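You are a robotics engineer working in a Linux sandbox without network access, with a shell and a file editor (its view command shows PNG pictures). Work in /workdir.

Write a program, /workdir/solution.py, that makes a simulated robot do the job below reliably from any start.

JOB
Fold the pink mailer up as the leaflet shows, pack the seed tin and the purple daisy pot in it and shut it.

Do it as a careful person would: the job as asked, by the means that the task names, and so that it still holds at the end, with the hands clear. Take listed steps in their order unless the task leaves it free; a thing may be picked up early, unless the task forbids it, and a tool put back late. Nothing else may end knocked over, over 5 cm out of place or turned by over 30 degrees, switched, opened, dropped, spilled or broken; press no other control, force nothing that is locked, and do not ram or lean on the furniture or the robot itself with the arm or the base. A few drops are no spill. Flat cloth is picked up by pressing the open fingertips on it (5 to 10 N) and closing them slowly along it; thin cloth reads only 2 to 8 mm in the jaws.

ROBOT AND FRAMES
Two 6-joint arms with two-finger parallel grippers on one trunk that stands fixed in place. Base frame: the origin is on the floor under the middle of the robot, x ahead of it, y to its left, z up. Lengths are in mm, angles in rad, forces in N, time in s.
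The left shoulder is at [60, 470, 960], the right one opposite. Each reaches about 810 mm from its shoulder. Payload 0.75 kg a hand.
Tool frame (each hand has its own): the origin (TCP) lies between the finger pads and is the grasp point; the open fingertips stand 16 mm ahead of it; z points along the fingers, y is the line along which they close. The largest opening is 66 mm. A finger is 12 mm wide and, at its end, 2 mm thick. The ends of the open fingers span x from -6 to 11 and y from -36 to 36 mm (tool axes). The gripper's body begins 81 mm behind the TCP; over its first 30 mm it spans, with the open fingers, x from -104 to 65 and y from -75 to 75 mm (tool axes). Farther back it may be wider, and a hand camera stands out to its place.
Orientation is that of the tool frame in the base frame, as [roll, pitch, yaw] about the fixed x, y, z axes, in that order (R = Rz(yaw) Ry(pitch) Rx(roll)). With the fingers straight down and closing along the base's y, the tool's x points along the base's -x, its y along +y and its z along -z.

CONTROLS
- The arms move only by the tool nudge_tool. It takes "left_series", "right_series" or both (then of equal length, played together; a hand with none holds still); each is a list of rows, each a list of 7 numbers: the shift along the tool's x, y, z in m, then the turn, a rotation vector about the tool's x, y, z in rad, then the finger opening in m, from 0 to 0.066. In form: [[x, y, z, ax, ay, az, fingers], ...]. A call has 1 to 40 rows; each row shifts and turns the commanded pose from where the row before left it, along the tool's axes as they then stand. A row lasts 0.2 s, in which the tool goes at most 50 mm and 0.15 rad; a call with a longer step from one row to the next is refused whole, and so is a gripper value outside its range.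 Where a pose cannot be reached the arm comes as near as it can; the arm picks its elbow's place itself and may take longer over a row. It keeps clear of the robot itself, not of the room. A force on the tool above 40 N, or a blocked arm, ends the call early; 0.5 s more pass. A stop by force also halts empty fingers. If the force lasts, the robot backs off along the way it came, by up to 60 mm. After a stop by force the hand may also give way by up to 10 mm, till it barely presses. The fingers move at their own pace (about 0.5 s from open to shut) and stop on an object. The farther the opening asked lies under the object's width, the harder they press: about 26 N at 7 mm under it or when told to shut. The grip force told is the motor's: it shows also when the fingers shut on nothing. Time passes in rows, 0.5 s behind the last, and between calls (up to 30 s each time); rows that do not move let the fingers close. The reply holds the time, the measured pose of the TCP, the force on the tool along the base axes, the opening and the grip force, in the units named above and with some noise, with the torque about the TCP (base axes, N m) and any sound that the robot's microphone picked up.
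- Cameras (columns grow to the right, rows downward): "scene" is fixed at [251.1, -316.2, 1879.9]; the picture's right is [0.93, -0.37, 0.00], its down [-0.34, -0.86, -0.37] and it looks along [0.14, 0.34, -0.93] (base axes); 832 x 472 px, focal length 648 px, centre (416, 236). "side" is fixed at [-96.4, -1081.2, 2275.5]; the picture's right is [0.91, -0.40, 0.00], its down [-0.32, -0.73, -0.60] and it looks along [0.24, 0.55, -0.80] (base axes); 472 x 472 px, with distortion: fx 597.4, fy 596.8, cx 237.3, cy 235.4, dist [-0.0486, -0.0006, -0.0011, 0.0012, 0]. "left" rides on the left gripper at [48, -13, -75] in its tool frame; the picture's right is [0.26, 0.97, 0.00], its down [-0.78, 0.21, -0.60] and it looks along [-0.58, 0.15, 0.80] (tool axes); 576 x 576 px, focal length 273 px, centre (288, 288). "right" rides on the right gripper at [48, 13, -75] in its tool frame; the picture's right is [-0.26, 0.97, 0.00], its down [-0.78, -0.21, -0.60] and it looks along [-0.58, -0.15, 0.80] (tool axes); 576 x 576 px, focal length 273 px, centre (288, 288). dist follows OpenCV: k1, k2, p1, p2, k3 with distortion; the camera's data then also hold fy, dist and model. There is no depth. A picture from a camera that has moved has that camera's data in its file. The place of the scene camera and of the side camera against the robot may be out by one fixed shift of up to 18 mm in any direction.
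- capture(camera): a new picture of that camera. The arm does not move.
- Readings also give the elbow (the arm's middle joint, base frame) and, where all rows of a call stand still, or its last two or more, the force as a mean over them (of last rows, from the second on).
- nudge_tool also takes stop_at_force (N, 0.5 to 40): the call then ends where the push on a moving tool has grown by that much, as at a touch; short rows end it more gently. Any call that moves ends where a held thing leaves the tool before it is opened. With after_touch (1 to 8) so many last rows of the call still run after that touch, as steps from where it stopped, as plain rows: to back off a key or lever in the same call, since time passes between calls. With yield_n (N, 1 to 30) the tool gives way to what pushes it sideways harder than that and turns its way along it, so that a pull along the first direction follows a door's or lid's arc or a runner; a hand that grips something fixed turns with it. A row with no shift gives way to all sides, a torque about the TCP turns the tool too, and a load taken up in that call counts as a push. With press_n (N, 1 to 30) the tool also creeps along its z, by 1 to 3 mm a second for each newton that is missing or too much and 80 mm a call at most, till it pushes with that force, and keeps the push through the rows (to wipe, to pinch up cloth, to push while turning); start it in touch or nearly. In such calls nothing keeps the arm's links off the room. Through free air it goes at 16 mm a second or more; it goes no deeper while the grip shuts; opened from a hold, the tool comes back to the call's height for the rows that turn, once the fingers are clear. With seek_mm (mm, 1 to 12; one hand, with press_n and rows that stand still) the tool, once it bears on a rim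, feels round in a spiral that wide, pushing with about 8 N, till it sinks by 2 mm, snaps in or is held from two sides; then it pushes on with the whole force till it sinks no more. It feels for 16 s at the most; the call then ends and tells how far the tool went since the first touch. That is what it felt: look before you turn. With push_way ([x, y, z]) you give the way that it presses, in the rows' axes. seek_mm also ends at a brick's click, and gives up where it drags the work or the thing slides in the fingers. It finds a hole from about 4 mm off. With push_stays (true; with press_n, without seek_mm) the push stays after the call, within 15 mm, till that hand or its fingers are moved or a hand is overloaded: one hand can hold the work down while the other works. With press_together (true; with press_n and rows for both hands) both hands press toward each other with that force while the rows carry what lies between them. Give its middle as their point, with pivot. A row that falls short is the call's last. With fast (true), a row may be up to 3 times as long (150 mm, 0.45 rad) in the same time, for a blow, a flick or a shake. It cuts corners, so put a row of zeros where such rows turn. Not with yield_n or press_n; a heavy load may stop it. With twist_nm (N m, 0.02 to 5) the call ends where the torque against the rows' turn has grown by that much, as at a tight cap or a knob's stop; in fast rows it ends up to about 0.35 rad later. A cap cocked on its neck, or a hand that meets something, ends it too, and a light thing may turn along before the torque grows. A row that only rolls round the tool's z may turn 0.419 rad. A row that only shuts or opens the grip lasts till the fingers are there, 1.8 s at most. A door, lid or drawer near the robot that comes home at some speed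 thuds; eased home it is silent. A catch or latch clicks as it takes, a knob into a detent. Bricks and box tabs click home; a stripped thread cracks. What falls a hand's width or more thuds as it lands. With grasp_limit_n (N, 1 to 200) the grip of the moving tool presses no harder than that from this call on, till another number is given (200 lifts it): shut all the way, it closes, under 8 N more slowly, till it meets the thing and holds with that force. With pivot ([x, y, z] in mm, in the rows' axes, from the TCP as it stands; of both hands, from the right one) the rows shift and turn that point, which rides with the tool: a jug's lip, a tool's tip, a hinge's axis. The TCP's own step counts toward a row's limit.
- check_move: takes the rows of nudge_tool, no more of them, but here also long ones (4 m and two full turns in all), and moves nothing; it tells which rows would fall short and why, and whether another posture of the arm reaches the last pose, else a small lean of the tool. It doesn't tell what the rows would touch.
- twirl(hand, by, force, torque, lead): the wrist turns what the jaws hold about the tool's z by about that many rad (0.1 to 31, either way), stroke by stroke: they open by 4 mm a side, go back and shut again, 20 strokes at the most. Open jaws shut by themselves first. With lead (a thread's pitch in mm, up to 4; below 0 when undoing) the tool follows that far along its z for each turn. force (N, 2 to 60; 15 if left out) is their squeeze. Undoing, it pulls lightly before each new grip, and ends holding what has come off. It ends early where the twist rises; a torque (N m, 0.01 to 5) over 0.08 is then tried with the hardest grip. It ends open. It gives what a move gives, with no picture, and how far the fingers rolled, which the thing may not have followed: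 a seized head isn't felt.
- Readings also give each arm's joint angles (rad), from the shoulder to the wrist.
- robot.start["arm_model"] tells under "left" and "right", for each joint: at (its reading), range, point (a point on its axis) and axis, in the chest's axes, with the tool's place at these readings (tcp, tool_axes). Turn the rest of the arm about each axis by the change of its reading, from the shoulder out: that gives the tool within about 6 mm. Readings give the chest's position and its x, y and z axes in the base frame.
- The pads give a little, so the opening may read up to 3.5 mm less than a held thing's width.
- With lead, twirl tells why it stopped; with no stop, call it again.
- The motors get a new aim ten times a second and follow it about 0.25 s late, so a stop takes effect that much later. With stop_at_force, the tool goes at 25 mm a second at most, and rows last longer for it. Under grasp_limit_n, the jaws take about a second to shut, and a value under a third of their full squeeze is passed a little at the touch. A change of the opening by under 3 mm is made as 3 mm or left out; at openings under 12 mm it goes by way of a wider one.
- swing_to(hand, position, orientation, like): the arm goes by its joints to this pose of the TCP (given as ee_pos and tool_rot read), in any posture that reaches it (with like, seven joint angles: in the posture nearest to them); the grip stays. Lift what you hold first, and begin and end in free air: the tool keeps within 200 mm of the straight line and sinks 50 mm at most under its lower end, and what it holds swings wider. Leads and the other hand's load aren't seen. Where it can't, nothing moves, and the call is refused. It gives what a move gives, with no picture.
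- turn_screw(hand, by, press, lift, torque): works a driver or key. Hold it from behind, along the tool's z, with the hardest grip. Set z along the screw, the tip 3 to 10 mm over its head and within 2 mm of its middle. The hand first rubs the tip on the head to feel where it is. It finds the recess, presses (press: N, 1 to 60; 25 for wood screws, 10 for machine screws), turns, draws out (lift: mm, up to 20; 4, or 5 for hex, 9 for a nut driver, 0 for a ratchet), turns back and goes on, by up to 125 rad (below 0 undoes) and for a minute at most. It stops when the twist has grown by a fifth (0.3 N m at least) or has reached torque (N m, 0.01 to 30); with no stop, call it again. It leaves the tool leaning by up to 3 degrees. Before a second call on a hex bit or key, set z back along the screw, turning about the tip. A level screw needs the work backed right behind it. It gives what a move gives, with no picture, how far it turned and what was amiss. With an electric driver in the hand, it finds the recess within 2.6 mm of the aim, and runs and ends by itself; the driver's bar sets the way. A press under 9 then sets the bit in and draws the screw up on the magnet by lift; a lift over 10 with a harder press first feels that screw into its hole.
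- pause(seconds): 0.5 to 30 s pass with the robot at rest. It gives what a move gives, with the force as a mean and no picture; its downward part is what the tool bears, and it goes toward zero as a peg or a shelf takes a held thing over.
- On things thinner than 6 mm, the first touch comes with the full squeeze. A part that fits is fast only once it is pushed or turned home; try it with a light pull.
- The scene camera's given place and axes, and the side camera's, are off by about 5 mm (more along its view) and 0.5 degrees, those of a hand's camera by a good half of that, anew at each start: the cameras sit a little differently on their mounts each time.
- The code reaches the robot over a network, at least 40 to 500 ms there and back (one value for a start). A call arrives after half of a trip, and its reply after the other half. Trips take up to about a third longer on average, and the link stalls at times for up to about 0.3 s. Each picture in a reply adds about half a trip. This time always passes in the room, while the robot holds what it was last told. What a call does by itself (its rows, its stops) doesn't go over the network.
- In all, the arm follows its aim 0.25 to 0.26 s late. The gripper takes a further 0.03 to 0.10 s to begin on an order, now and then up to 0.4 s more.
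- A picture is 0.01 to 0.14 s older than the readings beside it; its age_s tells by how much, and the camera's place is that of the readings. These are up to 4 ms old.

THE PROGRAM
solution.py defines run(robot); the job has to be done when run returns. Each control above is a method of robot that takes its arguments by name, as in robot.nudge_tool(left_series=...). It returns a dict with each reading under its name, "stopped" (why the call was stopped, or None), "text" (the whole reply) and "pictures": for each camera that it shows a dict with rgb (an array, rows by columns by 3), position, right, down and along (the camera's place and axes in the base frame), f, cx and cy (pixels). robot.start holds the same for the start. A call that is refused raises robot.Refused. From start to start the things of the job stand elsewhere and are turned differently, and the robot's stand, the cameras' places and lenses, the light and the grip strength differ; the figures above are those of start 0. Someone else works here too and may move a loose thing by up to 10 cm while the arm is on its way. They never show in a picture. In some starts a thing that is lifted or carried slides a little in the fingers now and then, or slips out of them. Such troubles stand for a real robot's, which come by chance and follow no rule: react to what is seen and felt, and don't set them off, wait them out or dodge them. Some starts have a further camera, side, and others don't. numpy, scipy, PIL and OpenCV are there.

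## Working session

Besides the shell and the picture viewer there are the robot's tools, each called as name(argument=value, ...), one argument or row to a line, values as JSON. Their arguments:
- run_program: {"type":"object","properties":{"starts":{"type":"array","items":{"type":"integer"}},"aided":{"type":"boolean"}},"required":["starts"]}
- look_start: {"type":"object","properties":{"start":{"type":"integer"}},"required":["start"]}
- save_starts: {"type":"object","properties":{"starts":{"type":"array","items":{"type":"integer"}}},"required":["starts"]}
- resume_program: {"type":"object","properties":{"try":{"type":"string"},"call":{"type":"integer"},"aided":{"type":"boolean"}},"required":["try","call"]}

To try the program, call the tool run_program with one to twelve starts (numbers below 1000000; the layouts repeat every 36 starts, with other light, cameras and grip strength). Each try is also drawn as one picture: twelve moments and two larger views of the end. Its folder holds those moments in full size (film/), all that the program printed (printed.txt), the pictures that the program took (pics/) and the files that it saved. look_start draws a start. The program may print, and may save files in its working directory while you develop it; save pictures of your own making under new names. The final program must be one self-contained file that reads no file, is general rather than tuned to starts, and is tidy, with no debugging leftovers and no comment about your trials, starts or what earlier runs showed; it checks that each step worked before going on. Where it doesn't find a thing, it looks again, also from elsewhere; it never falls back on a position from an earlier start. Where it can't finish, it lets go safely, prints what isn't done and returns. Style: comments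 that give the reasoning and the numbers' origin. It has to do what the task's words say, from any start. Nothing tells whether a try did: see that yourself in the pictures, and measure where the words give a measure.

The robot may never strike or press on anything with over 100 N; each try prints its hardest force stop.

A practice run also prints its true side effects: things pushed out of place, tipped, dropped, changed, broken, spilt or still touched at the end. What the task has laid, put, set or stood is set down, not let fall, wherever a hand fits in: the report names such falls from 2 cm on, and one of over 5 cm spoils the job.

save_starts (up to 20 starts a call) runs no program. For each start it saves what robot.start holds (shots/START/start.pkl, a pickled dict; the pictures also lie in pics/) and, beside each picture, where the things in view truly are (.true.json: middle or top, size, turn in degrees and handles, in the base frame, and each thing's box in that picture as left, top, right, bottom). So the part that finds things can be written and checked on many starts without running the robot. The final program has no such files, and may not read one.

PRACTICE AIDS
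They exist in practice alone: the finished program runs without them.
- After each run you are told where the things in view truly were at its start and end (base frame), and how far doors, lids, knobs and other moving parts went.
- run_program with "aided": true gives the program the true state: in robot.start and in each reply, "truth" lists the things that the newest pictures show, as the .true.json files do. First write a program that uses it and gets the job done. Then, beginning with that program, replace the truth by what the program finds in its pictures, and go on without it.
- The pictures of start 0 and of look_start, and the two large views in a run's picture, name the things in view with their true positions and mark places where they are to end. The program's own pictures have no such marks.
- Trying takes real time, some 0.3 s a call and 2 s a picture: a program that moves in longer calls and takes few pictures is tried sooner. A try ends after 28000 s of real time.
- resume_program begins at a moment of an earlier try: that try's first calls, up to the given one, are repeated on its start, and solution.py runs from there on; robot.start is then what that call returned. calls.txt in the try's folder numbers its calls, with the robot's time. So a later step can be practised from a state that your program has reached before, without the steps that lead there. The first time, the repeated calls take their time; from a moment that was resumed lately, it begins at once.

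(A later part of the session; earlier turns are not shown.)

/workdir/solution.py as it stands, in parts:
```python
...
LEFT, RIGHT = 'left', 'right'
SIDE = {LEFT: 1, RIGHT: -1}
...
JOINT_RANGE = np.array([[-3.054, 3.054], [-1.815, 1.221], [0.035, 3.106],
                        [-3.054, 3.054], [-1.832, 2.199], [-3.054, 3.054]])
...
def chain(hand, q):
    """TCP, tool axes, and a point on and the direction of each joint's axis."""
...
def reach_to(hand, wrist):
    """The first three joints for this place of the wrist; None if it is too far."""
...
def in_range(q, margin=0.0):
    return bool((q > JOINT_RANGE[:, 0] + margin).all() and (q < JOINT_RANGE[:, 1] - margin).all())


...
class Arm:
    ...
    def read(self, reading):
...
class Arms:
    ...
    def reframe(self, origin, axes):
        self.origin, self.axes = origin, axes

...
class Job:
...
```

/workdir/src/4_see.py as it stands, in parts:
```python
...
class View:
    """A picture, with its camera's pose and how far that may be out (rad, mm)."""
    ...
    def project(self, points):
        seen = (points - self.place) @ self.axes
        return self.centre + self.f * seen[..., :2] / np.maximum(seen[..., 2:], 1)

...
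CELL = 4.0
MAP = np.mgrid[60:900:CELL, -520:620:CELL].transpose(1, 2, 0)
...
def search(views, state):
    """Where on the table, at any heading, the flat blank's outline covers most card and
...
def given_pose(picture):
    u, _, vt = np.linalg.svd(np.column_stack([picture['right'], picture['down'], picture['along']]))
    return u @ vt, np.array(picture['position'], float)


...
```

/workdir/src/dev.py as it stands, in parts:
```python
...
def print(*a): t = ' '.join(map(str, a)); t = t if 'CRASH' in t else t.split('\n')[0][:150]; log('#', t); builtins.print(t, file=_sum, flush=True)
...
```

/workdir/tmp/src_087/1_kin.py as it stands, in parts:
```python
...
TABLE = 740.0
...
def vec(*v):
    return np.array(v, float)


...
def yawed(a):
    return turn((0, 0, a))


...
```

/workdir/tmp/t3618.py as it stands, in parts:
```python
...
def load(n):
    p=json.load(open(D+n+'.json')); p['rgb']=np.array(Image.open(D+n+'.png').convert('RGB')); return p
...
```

```bash
cd /workdir; python3 - <<'E'
import pickle, numpy as np, cv2, glob, re, os
from PIL import Image
# one real map per layout
M={}
for f in sorted(glob.glob('runs/*/map.pkl')):
    n=int(re.search(r'start(\d+)',f)[1]); M.setdefault(n%36,[]).append(f)
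print({k:len(v) for k,v in sorted(M.items())})
W=Image.new('RGB',(285*6,210*6))
for k in range(36):
    b=pickle.load(open(M[k][-1],'rb'))['bare']
    im=cv2.cvtColor(np.ascontiguousarray((b[::-1,::-1]*255).astype(np.uint8)),cv2.COLOR_GRAY2RGB)
    def P(x,y): return (int((616-y)/4),int((896-x)/4))
    cv2.line(im,P(590,616),P(590,-520),(255,0,0),1); cv2.line(im,P(60,0),P(896,0),(255,0,0),1);cv2.line(im,P(60,-200),P(896,-200),(0,200,0),1)
    cv2.putText(im,str(k),(3,200),0,.6,(255,120,0),2); cv2.rectangle(im,(0,0),(284,209),(0,0,255))
    W.paste(Image.fromarray(im),(285*(k%6),210*(k//6)))
W.save('tmp/a1.png')
E
cat runs/089_start450/printed.txt | head -20
```

```text
{0: 4, 1: 1, 2: 1, 3: 2, 4: 1, 5: 2, 6: 2, 7: 6, 8: 1, 9: 1, 10: 3, 11: 1, 12: 3, 13: 2, 14: 5, 15: 2, 16: 3, 17: 2, 18: 11, 19: 1, 20: 1, 21: 5, 22: 1, 23: 1, 24: 1, 25: 5, 26: 2, 27: 1, 28: 1, 29: 2, 30: 1, 31: 2, 32: 2, 33: 3, 34: 1, 35: 1}
```

View /workdir/tmp/a1.png

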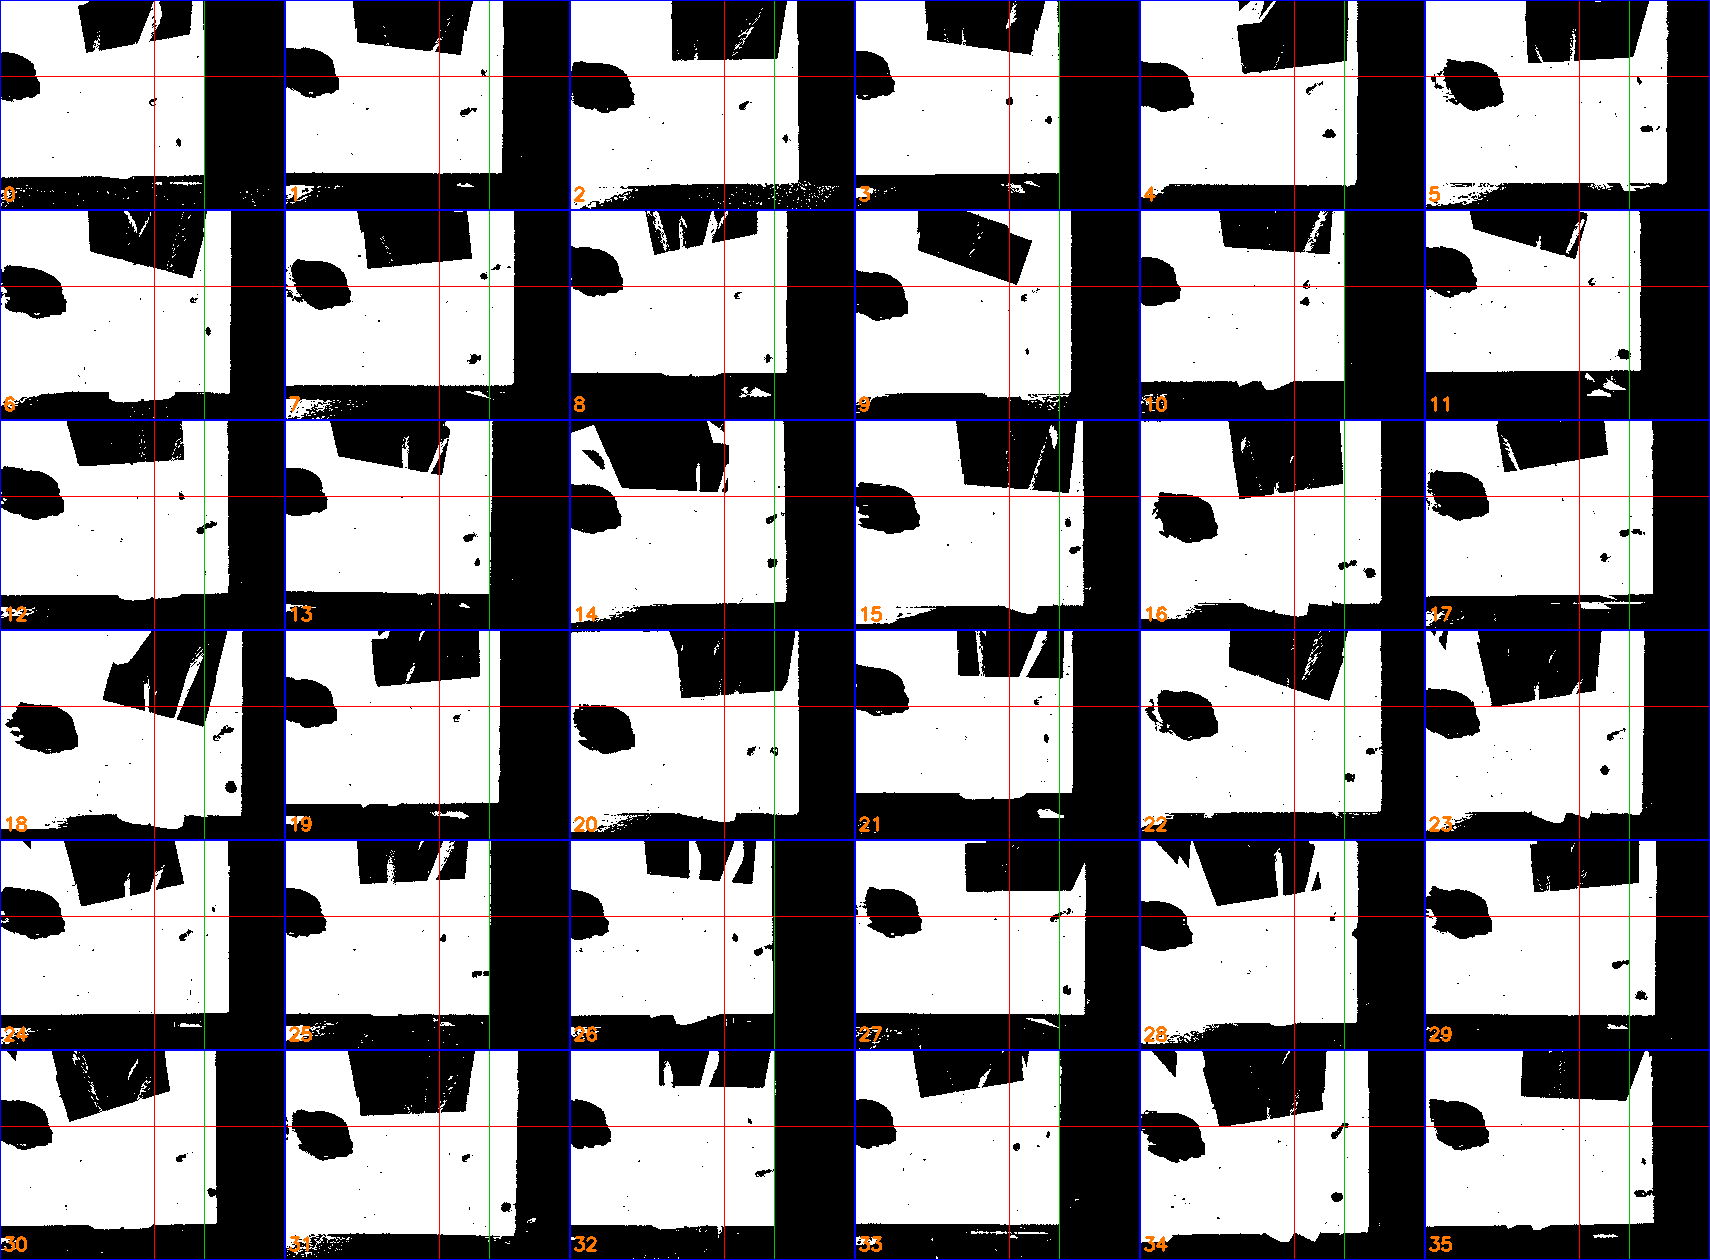

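```bash
cd /workdir; python3 - <<'E'
from PIL import Image, ImageDraw
import glob
for s in (234,3618):
    fs=sorted(glob.glob(f'runs/089_start{s}/film/*.png')); print(s,[f.split('/')[-1] for f in fs])
fs=sorted(glob.glob('runs/089_start234/film/*.png'))
W=Image.new('RGB',(1680,350*3))
for i,f in enumerate(fs[:9]):
    im=Image.open(f).convert('RGB'); im=im.resize((560,350)); ImageDraw.Draw(im).text((4,4),f.split('/')[-1],fill='yellow'); W.paste(im,(560*(i%3),350*(i//3)))
W.save('tmp/a1.png')
E
cat runs/089_start234/sum.txt | head -24; sed -n 518,640p src/5_job.py
```

```text
234 ['00_0s.png', '01_110s.png', '02_271s.png', '03_471s.png', '04_575s.png', '05_700s.png', '06_838s.png', '07_899s.png', '08_986s.png', '09_1037s.png', '10_1118s.png', '11_1174s.png']
3618 ['00_0s.png', '01_106s.png', '02_302s.png', '03_471s.png', '04_587s.png', '05_787s.png', '06_857s.png', '07_945s.png', '08_1016s.png', '09_1075s.png', '10_1160s.png', '11_1190s.png']
c49 find the mailer [239   3  -8]
   cal [ 0.1 -0.4 -0.2  0.6  0.1 -0.1] [-1.2 -0.3 -0.2  3.1  1.6  3.2] 10 err [-1.9 -0.2 -0.2]
c59 find the seed tin [237   3  -8]
c60 find the purple daisy pot [237   3  -8]
c80 move the purple daisy pot aside [237   3  -8]
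c105 move the seed tin aside [237   3  -8]
c137 prise up a lid wing [312  27   0] LW=34
c160 raise the back wall [312  27   0] back=36 LW=25
c198 bend the front wall [392  23   0] front=26
c220 fold the back wall [383  22  -4] back=85 LBE=-14 LW=9 RBE=-14
c256 fold the front wall [394  20   0] front=76
c287 fold the left back ear [394  20   0] back=79 LBE=101
c307 fold the left front ear [394  20   0] front=72 LFE=101
   MOVED 317 seed tin [ 539.6 -250.4] [420.2 -15.2] [ 539.2 -251.4]
   MOVED 337 seed tin [ 539.6 -250.4] [420.6 -17.3] [ 539.2 -251.4]
c337 fold the right back ear [394  19   0] RBE=92
   MOVED 354 seed tin [ 539.6 -250.4] [420.7 -17.6] [ 539.2 -251.4]
c354 fold the right front ear [394  20   0] RFE=94
   >> 388 heard: click, click
c394 fold the left side wall [392  19   1] front=90 back=88 LO=90 LT=81 LI=99 LFE=90 LBE=90 LW=2 RFE=91
c394 latch the left side wall [392  19   1]
c403 lean the lid back [392  20   1] lid=-8
   >> 432 heard: click, click
c438 fold the right side wall [392  18   0] RO=90 RT=82 RI=97

    def prise(self, hand, crease, out, length, angle):
        """Lifts a flap off the table. A fingertip slides along the table into its cut edge and
        presses on it toward the crease; the pad's friction then carries the edge up its arc."""
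        depth = min(15, length * sin(max(angle, 0)))
        axes = pointing(np.degrees(np.arctan2(-out[1], -out[0])), 80, -90)

        def edge(a, force):
            along = cos(a) * out + sin(a) * UP
            return Goal(crease + length * along + depth * axes[:, 2], push=-force * along)

        arc = [edge(angle + a, 8 if depth < 8 else 5) for a in (3, 6, 12, 18, 26, 34, 42, 50, 58, 66, 74) if angle + a < 78]
        start = edge(angle, 0).point
        self.travel(hand, Goal(start + 9 * out + 45 * UP, axes, pad_tip(1), OPEN), [Goal(start), *arc])
        self.move({hand: Goal(start + 9 * out + 6 * UP)}, free=True)
        self.settle(hand)
        if start[2] < 2:
            self.move({hand: [Goal(start + 6 * out), Goal(push=-10 * UP)]}, step=3)
            start[2] = self.arms.tip(hand)[2]
            self.move({hand: [Goal(start + 6 * out, push=-6 * UP), Goal(start, push=-11 * out - 6 * UP)]}, step=3)
        else:
            self.move({hand: [Goal(start + 6 * out), edge(angle, 4)]}, step=3)
        self.move({hand: [*arc, Goal(push=(0, 0, 0)), Goal(arc[-1].point + 47 * out - 8 * UP)]})

    def prise_wing(self):
        """The left lid wing, bent up a little, is the handle by which the back wall is raised."""
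        self.press(RIGHT, 'lid', vec(170, -52, 5), pointing(70, 46), 16, HEEL)
        self.prise(LEFT, vec(182, 72, 0), vec(0, 1, 0), 56.5, self.angles['left wing'])
        self.angles['left wing'] = 30
        self.look('left wing')

    def raise_back(self):
        """Lid and back wall go up together. The wing unbends on the way, which keeps the arm in reach."""
        self.press(RIGHT, 'flat floor', vec(4, -50, 5), pointing(76, 38), 18, HEEL, 24)

        def at(back, wing=None):
            return wing_grip(LEFT, back, np.interp(back, [30, 90], [0, -3]),
                             np.interp(back, [0, 90], [38, 10]) if wing is None else wing, 15, (178, 110))

        first = at(self.angles['back'], max(self.angles['left wing'], 38 - self.angles['back']))
        first.width = 40
        way = [at(a) for a in [*range(int(self.angles['back']) + 5, 98, 4), 90, 80, 70, 60, 50, 42]]
        self.grip(LEFT, 'lid wing', first, way)
        self.move({LEFT: way})
        self.back_off(LEFT, 55, 34)
        self.release(RIGHT)
        self.angles.update({'back': 40, 'left wing': 24})
        self.look('back', 'left wing')

    def bend_front(self):
        """No finger gets under the flat front wall. So it is held down while the rest of the
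        mailer is swung up about its crease, by the lid wing."""
        self.press(RIGHT, 'front wall', vec(-85, -30, 5), pointing(66, 41), 16, HEEL, 22, (-18, -50, 60))
        now, crease = self.angles['back'], vec(-54, 0, CARD / 2)

        def at(a):
            goal, swing = wing_grip(LEFT, np.interp(a, [0, 30], [now, 46]), 0, 15, 25, (182, 110)), turn((0, -np.radians(a), 0))
            return Goal(crease + swing @ (goal.point - crease), swing @ goal.axes, PAD)

        way = [at(a) for a in (*range(7, 64, 7), 54, 44, 34, 24, 16, 8, 0)]
        self.grip(LEFT, 'lid wing', wing_grip(LEFT, now, self.angles['lid'], self.angles['left wing'], 25, (182, 110), 44), way)
        self.move({LEFT: way[:-4]})
        self.release(RIGHT)
        self.move({LEFT: way[-4:]})
        self.back_off(LEFT, 55, 34)
        self.angles['front'] = 27
        self.look('front', 'back', 'left wing', moved=15)

    def overfold_back(self):
        """A crease springs back to about six tenths of how far it was bent, so the wall has to go
        to some 145 degrees to stay upright. The left hand takes it as far as the platform
        lets it; then a finger of the right hand presses it on down."""
        self.hold_side(RIGHT)

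        def at(back, down=0):
            return wing_grip(LEFT, back, np.interp(back, [44, 90, 160], [0, -7, -10]),
                             np.interp(back, [44, 90, 130], [25, 10, -3]), 32, (185, 110), down=down)

        def finger(back, down=0, off=4):
            return Goal(on_panel('back', {'back': back}, 110, -55, -off), pointing(119, 45, -60), TIP, 0, -down * UP)

        now = self.angles['back']
        first = wing_grip(LEFT, now, self.angles['lid'], self.angles['left wing'], 32, (185, 110), 44)
        way = [at(a, np.interp(a, [44, 70, 128], [0, 4, 6])) for a in np.linspace(now, 130, 18)[1:]]
        self.grip(LEFT, 'lid wing', first, [*way, at(150)])
        self.move({LEFT: way})
        self.angles.update({'back': 128, 'lid': -4, 'left wing': -3})
        self.release(RIGHT)
        self.travel(RIGHT, finger(128, off=35), [finger(128), finger(165)])
        self.move({RIGHT: finger(128, 3)}, step=6)
        self.move({LEFT: [at(136, 5), at(143, 3), at(150, 2)],
                   RIGHT: [finger(138, 6), finger(146, 8), finger(154, 10)]}, step=6)
        self.back_off(LEFT, 55, 30)
        self.move({RIGHT: finger(162, 16)}, step=6, rest=2)
        self.move({RIGHT: [finger(a, (a - 100) / 10) for a in range(160, 99, -10)]
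                   + [finger(88), Goal(finger(88).point + (22, -25, 15))]})
        self.angles.update({'back': 83, 'lid': 0, 'left wing': 8, 'left back ear': -12, 'right back ear': -12})
        self.look('back', 'lid', 'left wing', 'left back ear', 'right back ear', moved=20)

    def overfold_front(self):
        """A finger under the raised edge stands the wall up and presses it on over the floor.
        It works near the holding hand, so that the push does not turn the mailer."""
        self.hold_side(RIGHT)
        now = self.angles['front']
        depth = min(15, 64.2 * sin(now) - 2)

        def at(a, force=0, off=1.4):
            width, axes = np.interp(a, [90, 120, 150], [66, 40, 28]), pointing(0, np.interp(a, [90, 150], [80, 66]), -90)
            if a < 80:
                point = on_panel('front', {'front': a}, -118.2, -62, -off) + depth * axes[:, 2]
            else:
                point = on_panel('front', {'front': a}, -118.2 + depth, -62, -off)
            return Goal(point, axes, pad_tip(1, width), width, force * (vec(cos(a), 0, -sin(a)) if a < 90 else -UP))

        first = at(now, 2)
        self.travel(LEFT, Goal(first.point + (-12, 0, 50), first.axes, first.tip, OPEN), [first, at(150)])
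        self.move({LEFT: Goal(first.point + (-12, 0, 0))}, free=True)
        self.settle(LEFT)
        self.move({LEFT: [first] + [at(a, 4) for a in np.arange(now + 4, 61, 7)]}, step=5)
        self.move({LEFT: [at(a, force) for a, force in ((70, 3), (79, 2)) if a > now]
                   + [at(a, (a - 90) / 9) for a in range(90, 141, 10)]})
        self.move({LEFT: at(156, 12)}, step=5, rest=2)
        self.move({LEFT: [at(a, (a - 90) / 9) for a in range(140, 89, -10)] + [at(79, 0, 8), Goal((-80, -62, 95))]})
```

View /workdir/tmp/a1.png

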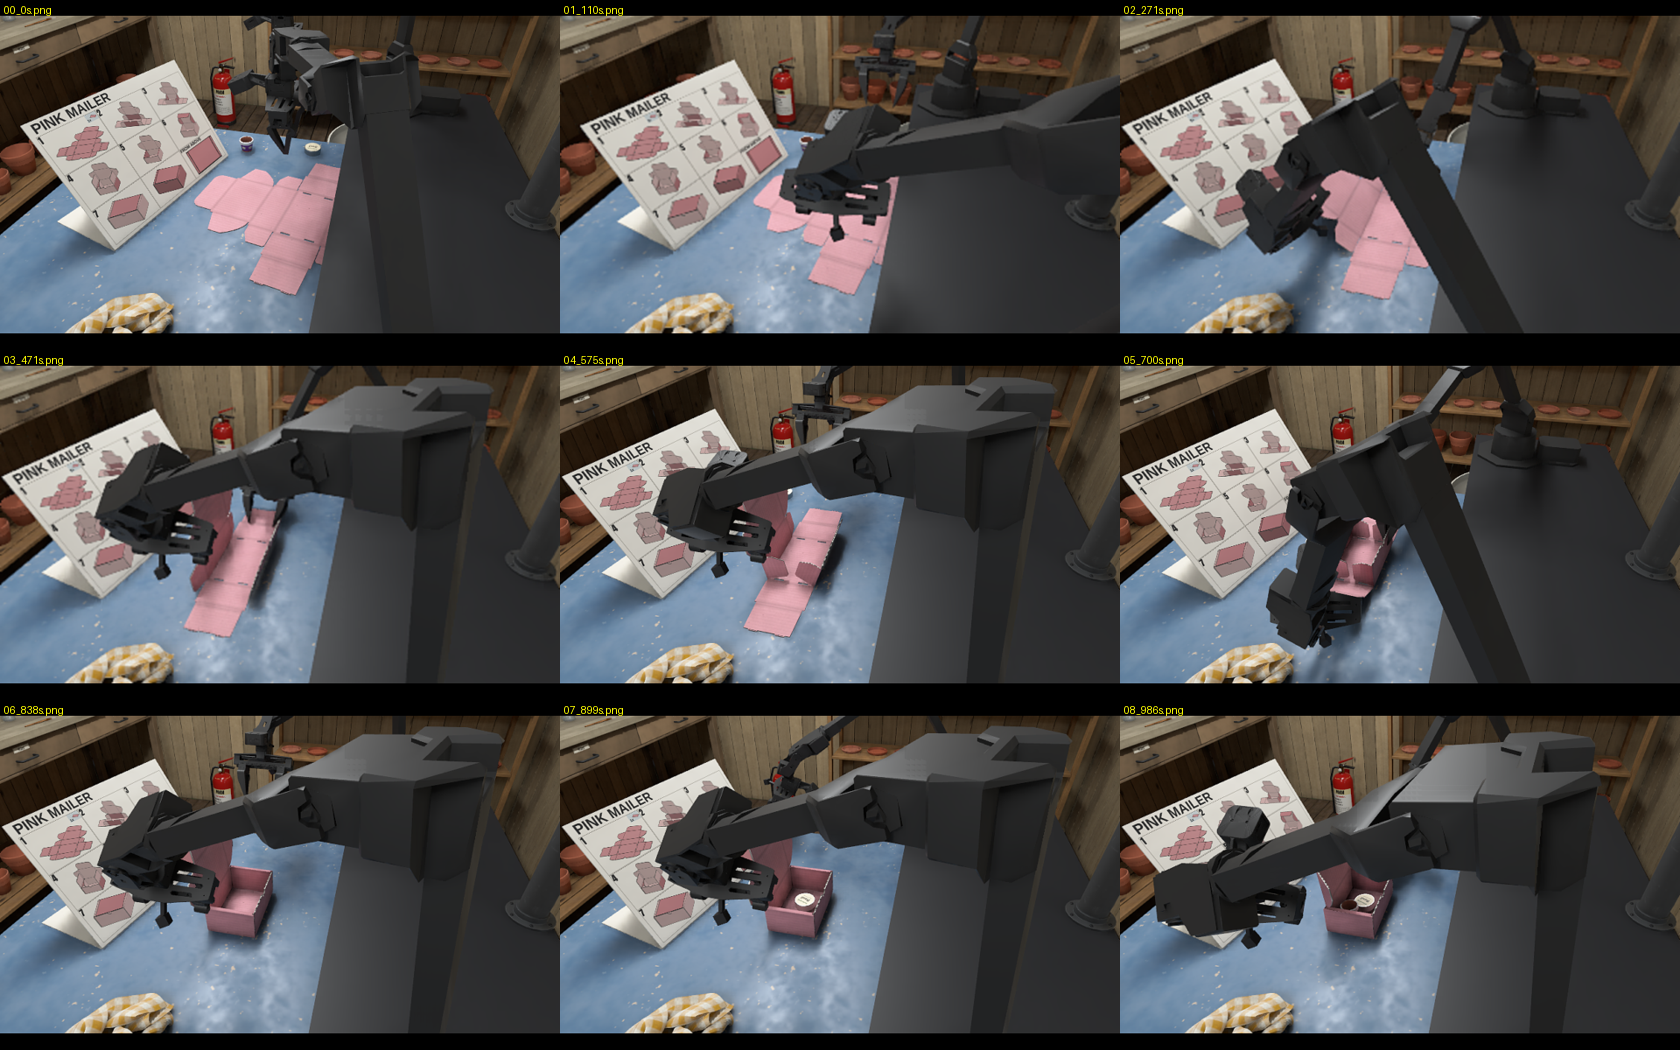

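```bash
cd /workdir; cat src/1_kin.py | sed -n 1,154p; cat src/mk.sh
```

```text
"""Folds the pink mailer as its leaflet shows, packs the seed tin and the daisy pot in it and shuts it.

The mailer is modelled as its die line: rigid panels joined by creases. Fitting that model to the
pictures first calibrates the arms and the cameras, and after each step tells the mailer's place and
the angle of every crease. One hand holds the mailer while the other folds, and a step is repeated
till its result is seen or felt. Card springs back, so every crease is bent well past a right angle.

Lengths are in mm, forces in N, the joints' angles in rad and all other angles in degrees.
"""
import re
from contextlib import suppress
from itertools import product

import cv2
import numpy as np
from scipy.optimize import least_squares
from scipy.spatial.distance import cdist
from scipy.spatial.transform import Rotation

LEFT, RIGHT = 'left', 'right'
SIDE = {LEFT: 1, RIGHT: -1}
OTHER = {LEFT: RIGHT, RIGHT: LEFT}
TABLE = 740.0
UP = np.array([0, 0, 1.0])


def vec(*v):
    return np.array(v, float)


def unit(v):
    return np.asarray(v, float) / np.linalg.norm(v)


def turn(v):
    """Rotation matrix of a rotation vector."""
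    return cv2.Rodrigues(np.asarray(v, float))[0]


def turn_of(R):
    return Rotation.from_matrix(R).as_rotvec()


def yawed(a):
    return turn((0, 0, a))


def pointing(azimuth, dip, roll=0.0):
    """Tool axes for fingers that point along a compass direction, `dip` degrees
    below level. At roll 0 the jaws close level and the hand camera is underneath."""
    return yawed(np.radians(azimuth)) @ turn((0, np.radians(90 + dip), 0)) @ yawed(np.radians(roll))


def axes_of(z, y):
    """Tool axes for fingers that point along z and close as nearly as can be along y."""
    z = unit(z)
    y = unit(y - z * (y @ z))
    return np.column_stack([np.cross(y, z), y, z])


def cos(degrees):
    return np.cos(np.radians(degrees))


def sin(degrees):
    return np.sin(np.radians(degrees))


def sided(hand, u, v, z):
    """A point given for the left hand, mirrored if the hand is the right one."""
    return vec(u, v * SIDE[hand], z)


def sided_axes(hand, azimuth, dip, roll=0.0):
    return pointing(azimuth * SIDE[hand], dip, roll * SIDE[hand])


UPPER_ARM, FOREARM, HAND = vec(60, 0, 300), 300.0, 200.0
JOINT_RANGE = np.array([[-3.054, 3.054], [-1.815, 1.221], [0.035, 3.106],
                        [-3.054, 3.054], [-1.832, 2.199], [-3.054, 3.054]])
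WRIST_TO_TOOL = np.array([[0, 0, 1], [0, 1, 0], [-1, 0, 0.]])


def shoulder(hand):
    return vec(60, 470 * SIDE[hand], 960)


def chain(hand, q):
    """TCP, tool axes, and a point on and the direction of each joint's axis."""
    s = SIDE[hand]
    R1 = yawed(-s * q[0])
    R2 = R1 @ turn((0, q[1], 0))
    R3 = R2 @ turn((0, q[2] - np.pi / 2, 0))
    R4 = R3 @ turn((-s * q[3], 0, 0))
    R5 = R4 @ turn((0, q[4], 0))
    R = R5 @ turn((-s * q[5], 0, 0)) @ WRIST_TO_TOOL
    base = shoulder(hand)
    elbow = base + R2 @ UPPER_ARM
    wrist = elbow + FOREARM * R3[:, 0]
    points = np.array([base, base, elbow, wrist, wrist, wrist])
    axes = np.array([-s * R1[:, 2], R2[:, 1], R3[:, 1], -s * R4[:, 0], R5[:, 1], -s * R[:, 2]])
    return wrist + HAND * R[:, 2], R, points, axes


def forward(hand, q):
    return chain(hand, q)[:2]


def seat_of(hand, error):
    """The turn and shift of an arm whose shoulder sits off by these three lengths and two tilts."""
    Q = turn((*error[3:], 0))
    return Q, shoulder(hand) + error[:3] - Q @ shoulder(hand)


def seated(hand, q, seat):
    p, R = forward(hand, q)
    return seat[0] @ p + seat[1], seat[0] @ R


def reach_to(hand, wrist):
    """The first three joints for this place of the wrist; None if it is too far."""
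    d = wrist - shoulder(hand)
    far, upper = np.linalg.norm(d), np.linalg.norm(UPPER_ARM)
    if far > upper + FOREARM - 0.01:
        return None
    bend = np.arctan2(UPPER_ARM[0], UPPER_ARM[2])
    return vec(-SIDE[hand] * np.arctan2(d[1], d[0]),
               np.pi / 2 - np.arctan2(d[2], np.hypot(d[0], d[1])) - bend
               - np.arccos((upper ** 2 + far ** 2 - FOREARM ** 2) / (2 * upper * far)),
               np.pi + bend - np.arccos((upper ** 2 + FOREARM ** 2 - far ** 2) / (2 * upper * FOREARM)))


def postures(hand, p, R):
    """Both wrist postures that put the TCP at this pose; none if it is too far."""
    s, q = SIDE[hand], reach_to(hand, p - HAND * R[:, 2])
    if q is None:
        return []
    M = (yawed(-s * q[0]) @ turn((0, q[1] + q[2] - np.pi / 2, 0))).T @ R @ WRIST_TO_TOOL.T
    a, b, c = np.arctan2(M[1, 0], -M[2, 0]), np.arccos(np.clip(M[0, 0], -1, 1)), np.arctan2(M[0, 1], M[0, 2])
    return [vec(*q, wrap(-s * (a + k)), b * sign, wrap(-s * (c + k))) for k, sign in ((0, 1), (np.pi, -1))]


def wrap(a):
    return (a + np.pi) % (2 * np.pi) - np.pi


def nearest_posture(hand, p, R, near):
    """The posture for this pose that the arm comes to from `near` without a jump."""
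    options = [near + wrap(q - near) for q in postures(hand, p, R)]
    return min(options, key=lambda q: abs(q - near).sum()) if options else None


def in_range(q, margin=0.0):
    return bool((q > JOINT_RANGE[:, 0] + margin).all() and (q < JOINT_RANGE[:, 1] - margin).all())
# sh src/mk.sh 'python settings'  -> dev solution ; sh src/mk.sh final -> clean solution
cd /workdir; cat src/1_kin.py src/2_model.py src/3_arm.py src/4_see.py src/5_job.py > solution.py
if [ "$1" != final ]; then cat src/dev.py >> solution.py; [ -f src/exp.py ] && cat src/exp.py >> solution.py; printf '%s\n' "$1" >> solution.py; fi
python3 -m py_compile solution.py
```

```bash
cd /workdir; mkdir -p tmp/w; cat > tmp/stuck.py <<'E'
import pickle,os
os.chdir('/workdir/tmp/w'); exec(open('/workdir/runs/089_start738/solution.py').read())
d=pickle.load(open('/workdir/runs/089_start738/c83.pkl','rb'))
class R: start=pickle.load(open('/workdir/shots/738/start.pkl','rb'))
job=Job(R())
for h in SIDE: job.arms.arm[h].__dict__.update(d['arm'][h])
job.arms.reframe(*d['frame']); job.things=d['things']
np.set_printoptions(precision=3)
a=job.arms.arm[RIGHT]; builtins.print(a.aim-a.offset, JOINT_RANGE.T, chain(RIGHT,a.aim)[2][3], job.things)
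builtins.print(in_range(a.aim-a.offset,.02), reach_to(RIGHT,chain(RIGHT,a.aim)[2][3]))
E
python3 tmp/stuck.py
```

```text
[ 0.311  0.666  1.382 -0.134  0.658 -3.036] [[-3.054 -1.815  0.035 -3.054 -1.832 -3.054]
 [ 3.054  1.221  3.106  3.054  2.199  3.054]] [ 538.327 -325.736 1024.343] {'seed tin': array([ 270.76, -279.16]), 'purple daisy pot': array([ 629.5, -310.5])}
False [0.293 0.663 1.376]
```

```bash
cd /workdir; cat > tmp/leaf.py <<'E'
import pickle,os,glob,re,time
os.chdir('/workdir/tmp/w'); src=''.join(open(f'/workdir/src/{f}.py').read() for f in ('1_kin','2_model','3_arm','4_see','5_job')); exec(src)
def find_leaflet(bare):
    best=(-np.inf,)
    for heading in range(-36,37,3):
        behind,along=np.moveaxis(CELL*np.mgrid[-60:61,-60:61].transpose(1,2,0)@yawed(np.radians(heading))[:2,:2],2,0)
        foot=(behind>0)&(behind<24)&(abs(along)<210)
        around=(behind>-24)&(behind<24)&(abs(along)<226)&~foot
        score=cv2.filter2D(bare.astype(np.float32),-1,around/around.sum()-foot/foot.sum(),borderType=cv2.BORDER_REPLICATE)
        if score.max()>best[0]: best=(score.max(),MAP[np.unravel_index(score.argmax(),score.shape)],heading)
    return best
if __name__=='__main__':
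    M={}
    for f in sorted(glob.glob('/workdir/runs/*/map.pkl')):
        n=int(re.search(r'start(\d+)',f)[1]); M.setdefault(n%36,[]).append(f)
    for k in sorted(M):
        o=[]
        for f in M[k]:
            t=time.time(); s,p,h=find_leaflet(pickle.load(open(f,'rb'))['bare']); o.append(f'{s:.2f} {p[0]:.0f},{p[1]:.0f},{h}')
        print(k,' | '.join(o))
    print(time.time()-t)
    from PIL import Image
    W=[]
    for s in (234,450):
        P=pickle.load(open(f'/workdir/shots/{s}/start.pkl','rb'))['pictures']['scene']; v=View(P,*given_pose(P),(0,0)); im=np.array(P['rgb']).copy()
        sc,p,h=find_leaflet(pickle.load(open(f'/workdir/runs/089_start{s}/map.pkl','rb'))['bare'])
        for lean,col in ((20,(255,0,0)),(26,(0,255,0)),(35,(0,0,255))):
            X=np.array([(0,210,0),(0,-210,0),(266*np.tan(np.radians(lean)),-210,266),(266*np.tan(np.radians(lean)),210,266)])@yawed(np.radians(h)).T+vec(*p,TABLE)
            cv2.polylines(im,[np.round(v.project(X)).astype(np.int32)],True,col,1)
        W.append(im)
    Image.fromarray(np.hstack(W)).save('/workdir/tmp/a1.png')
E
python3 tmp/leaf.py
```

```text
0 0.81 724,64,9 | 0.78 724,64,9 | 0.79 724,64,9 | 0.76 724,64,9
1 0.87 704,124,-6
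2 0.88 656,0,0
3 0.71 708,128,-9 | 0.90 708,124,-9
4 0.92 628,0,6
5 0.94 656,-4,3 | 0.91 656,-4,3
6 0.82 676,52,-15 | 0.92 680,56,-15
7 0.59 680,80,6 | 0.59 680,80,6 | 0.58 680,80,6 | 0.59 680,80,6 | 0.73 756,-512,0 | 0.95 684,76,6
8 0.81 760,76,12
9 0.89 668,168,-18
10 0.84 732,68,-3 | 0.78 736,68,-3 | 0.85 736,68,-3
11 0.82 764,228,-18
12 0.77 724,88,3 | 0.78 164,604,3 | 0.88 724,92,3
13 0.82 716,200,-12 | 0.81 716,200,-9
14 0.73 616,200,-3 | 0.74 616,200,-3 | 0.71 616,200,-3 | 0.71 616,200,-3 | 0.88 616,200,-3
15 0.90 624,-28,-6 | 0.85 624,-28,-6
16 0.62 664,-520,0 | 0.63 652,-520,0 | 0.92 612,12,9
17 0.85 724,92,9 | 0.90 724,92,9
18 0.94 892,572,0 | 0.87 892,568,0 | 0.59 636,-520,0 | 0.88 564,0,-15 | 0.92 892,616,0 | 0.95 564,-4,-15 | 0.93 564,4,-15 | 0.89 568,12,-15 | 0.92 892,604,0 | 0.90 564,4,-15 | 0.91 564,4,-15
19 0.94 692,40,6
20 0.85 640,-28,3
21 0.69 704,-4,-3 | 0.69 704,-4,-3 | 0.70 704,-4,-3 | 0.81 708,-4,-3 | 0.80 708,-4,0
22 0.89 680,60,-18
23 0.86 624,140,9
24 0.84 676,88,12
25 0.74 520,616,0 | 0.80 732,104,3 | 0.76 732,112,3 | 0.76 732,108,3 | 0.84 732,108,3
26 0.93 744,100,-6 | 0.75 740,100,-6
27 0.95 692,-36,0
28 0.84 668,100,9
29 0.91 708,-28,6 | 0.90 708,-32,6
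30 0.89 672,140,18
31 0.92 644,104,3 | 0.91 644,104,3
32 0.76 752,52,0 | 0.75 748,48,0
33 0.68 740,148,9 | 0.68 740,148,9 | 0.89 740,152,9
34 0.90 624,92,9
35 0.93 704,24,-3
0.0856635570526123
```

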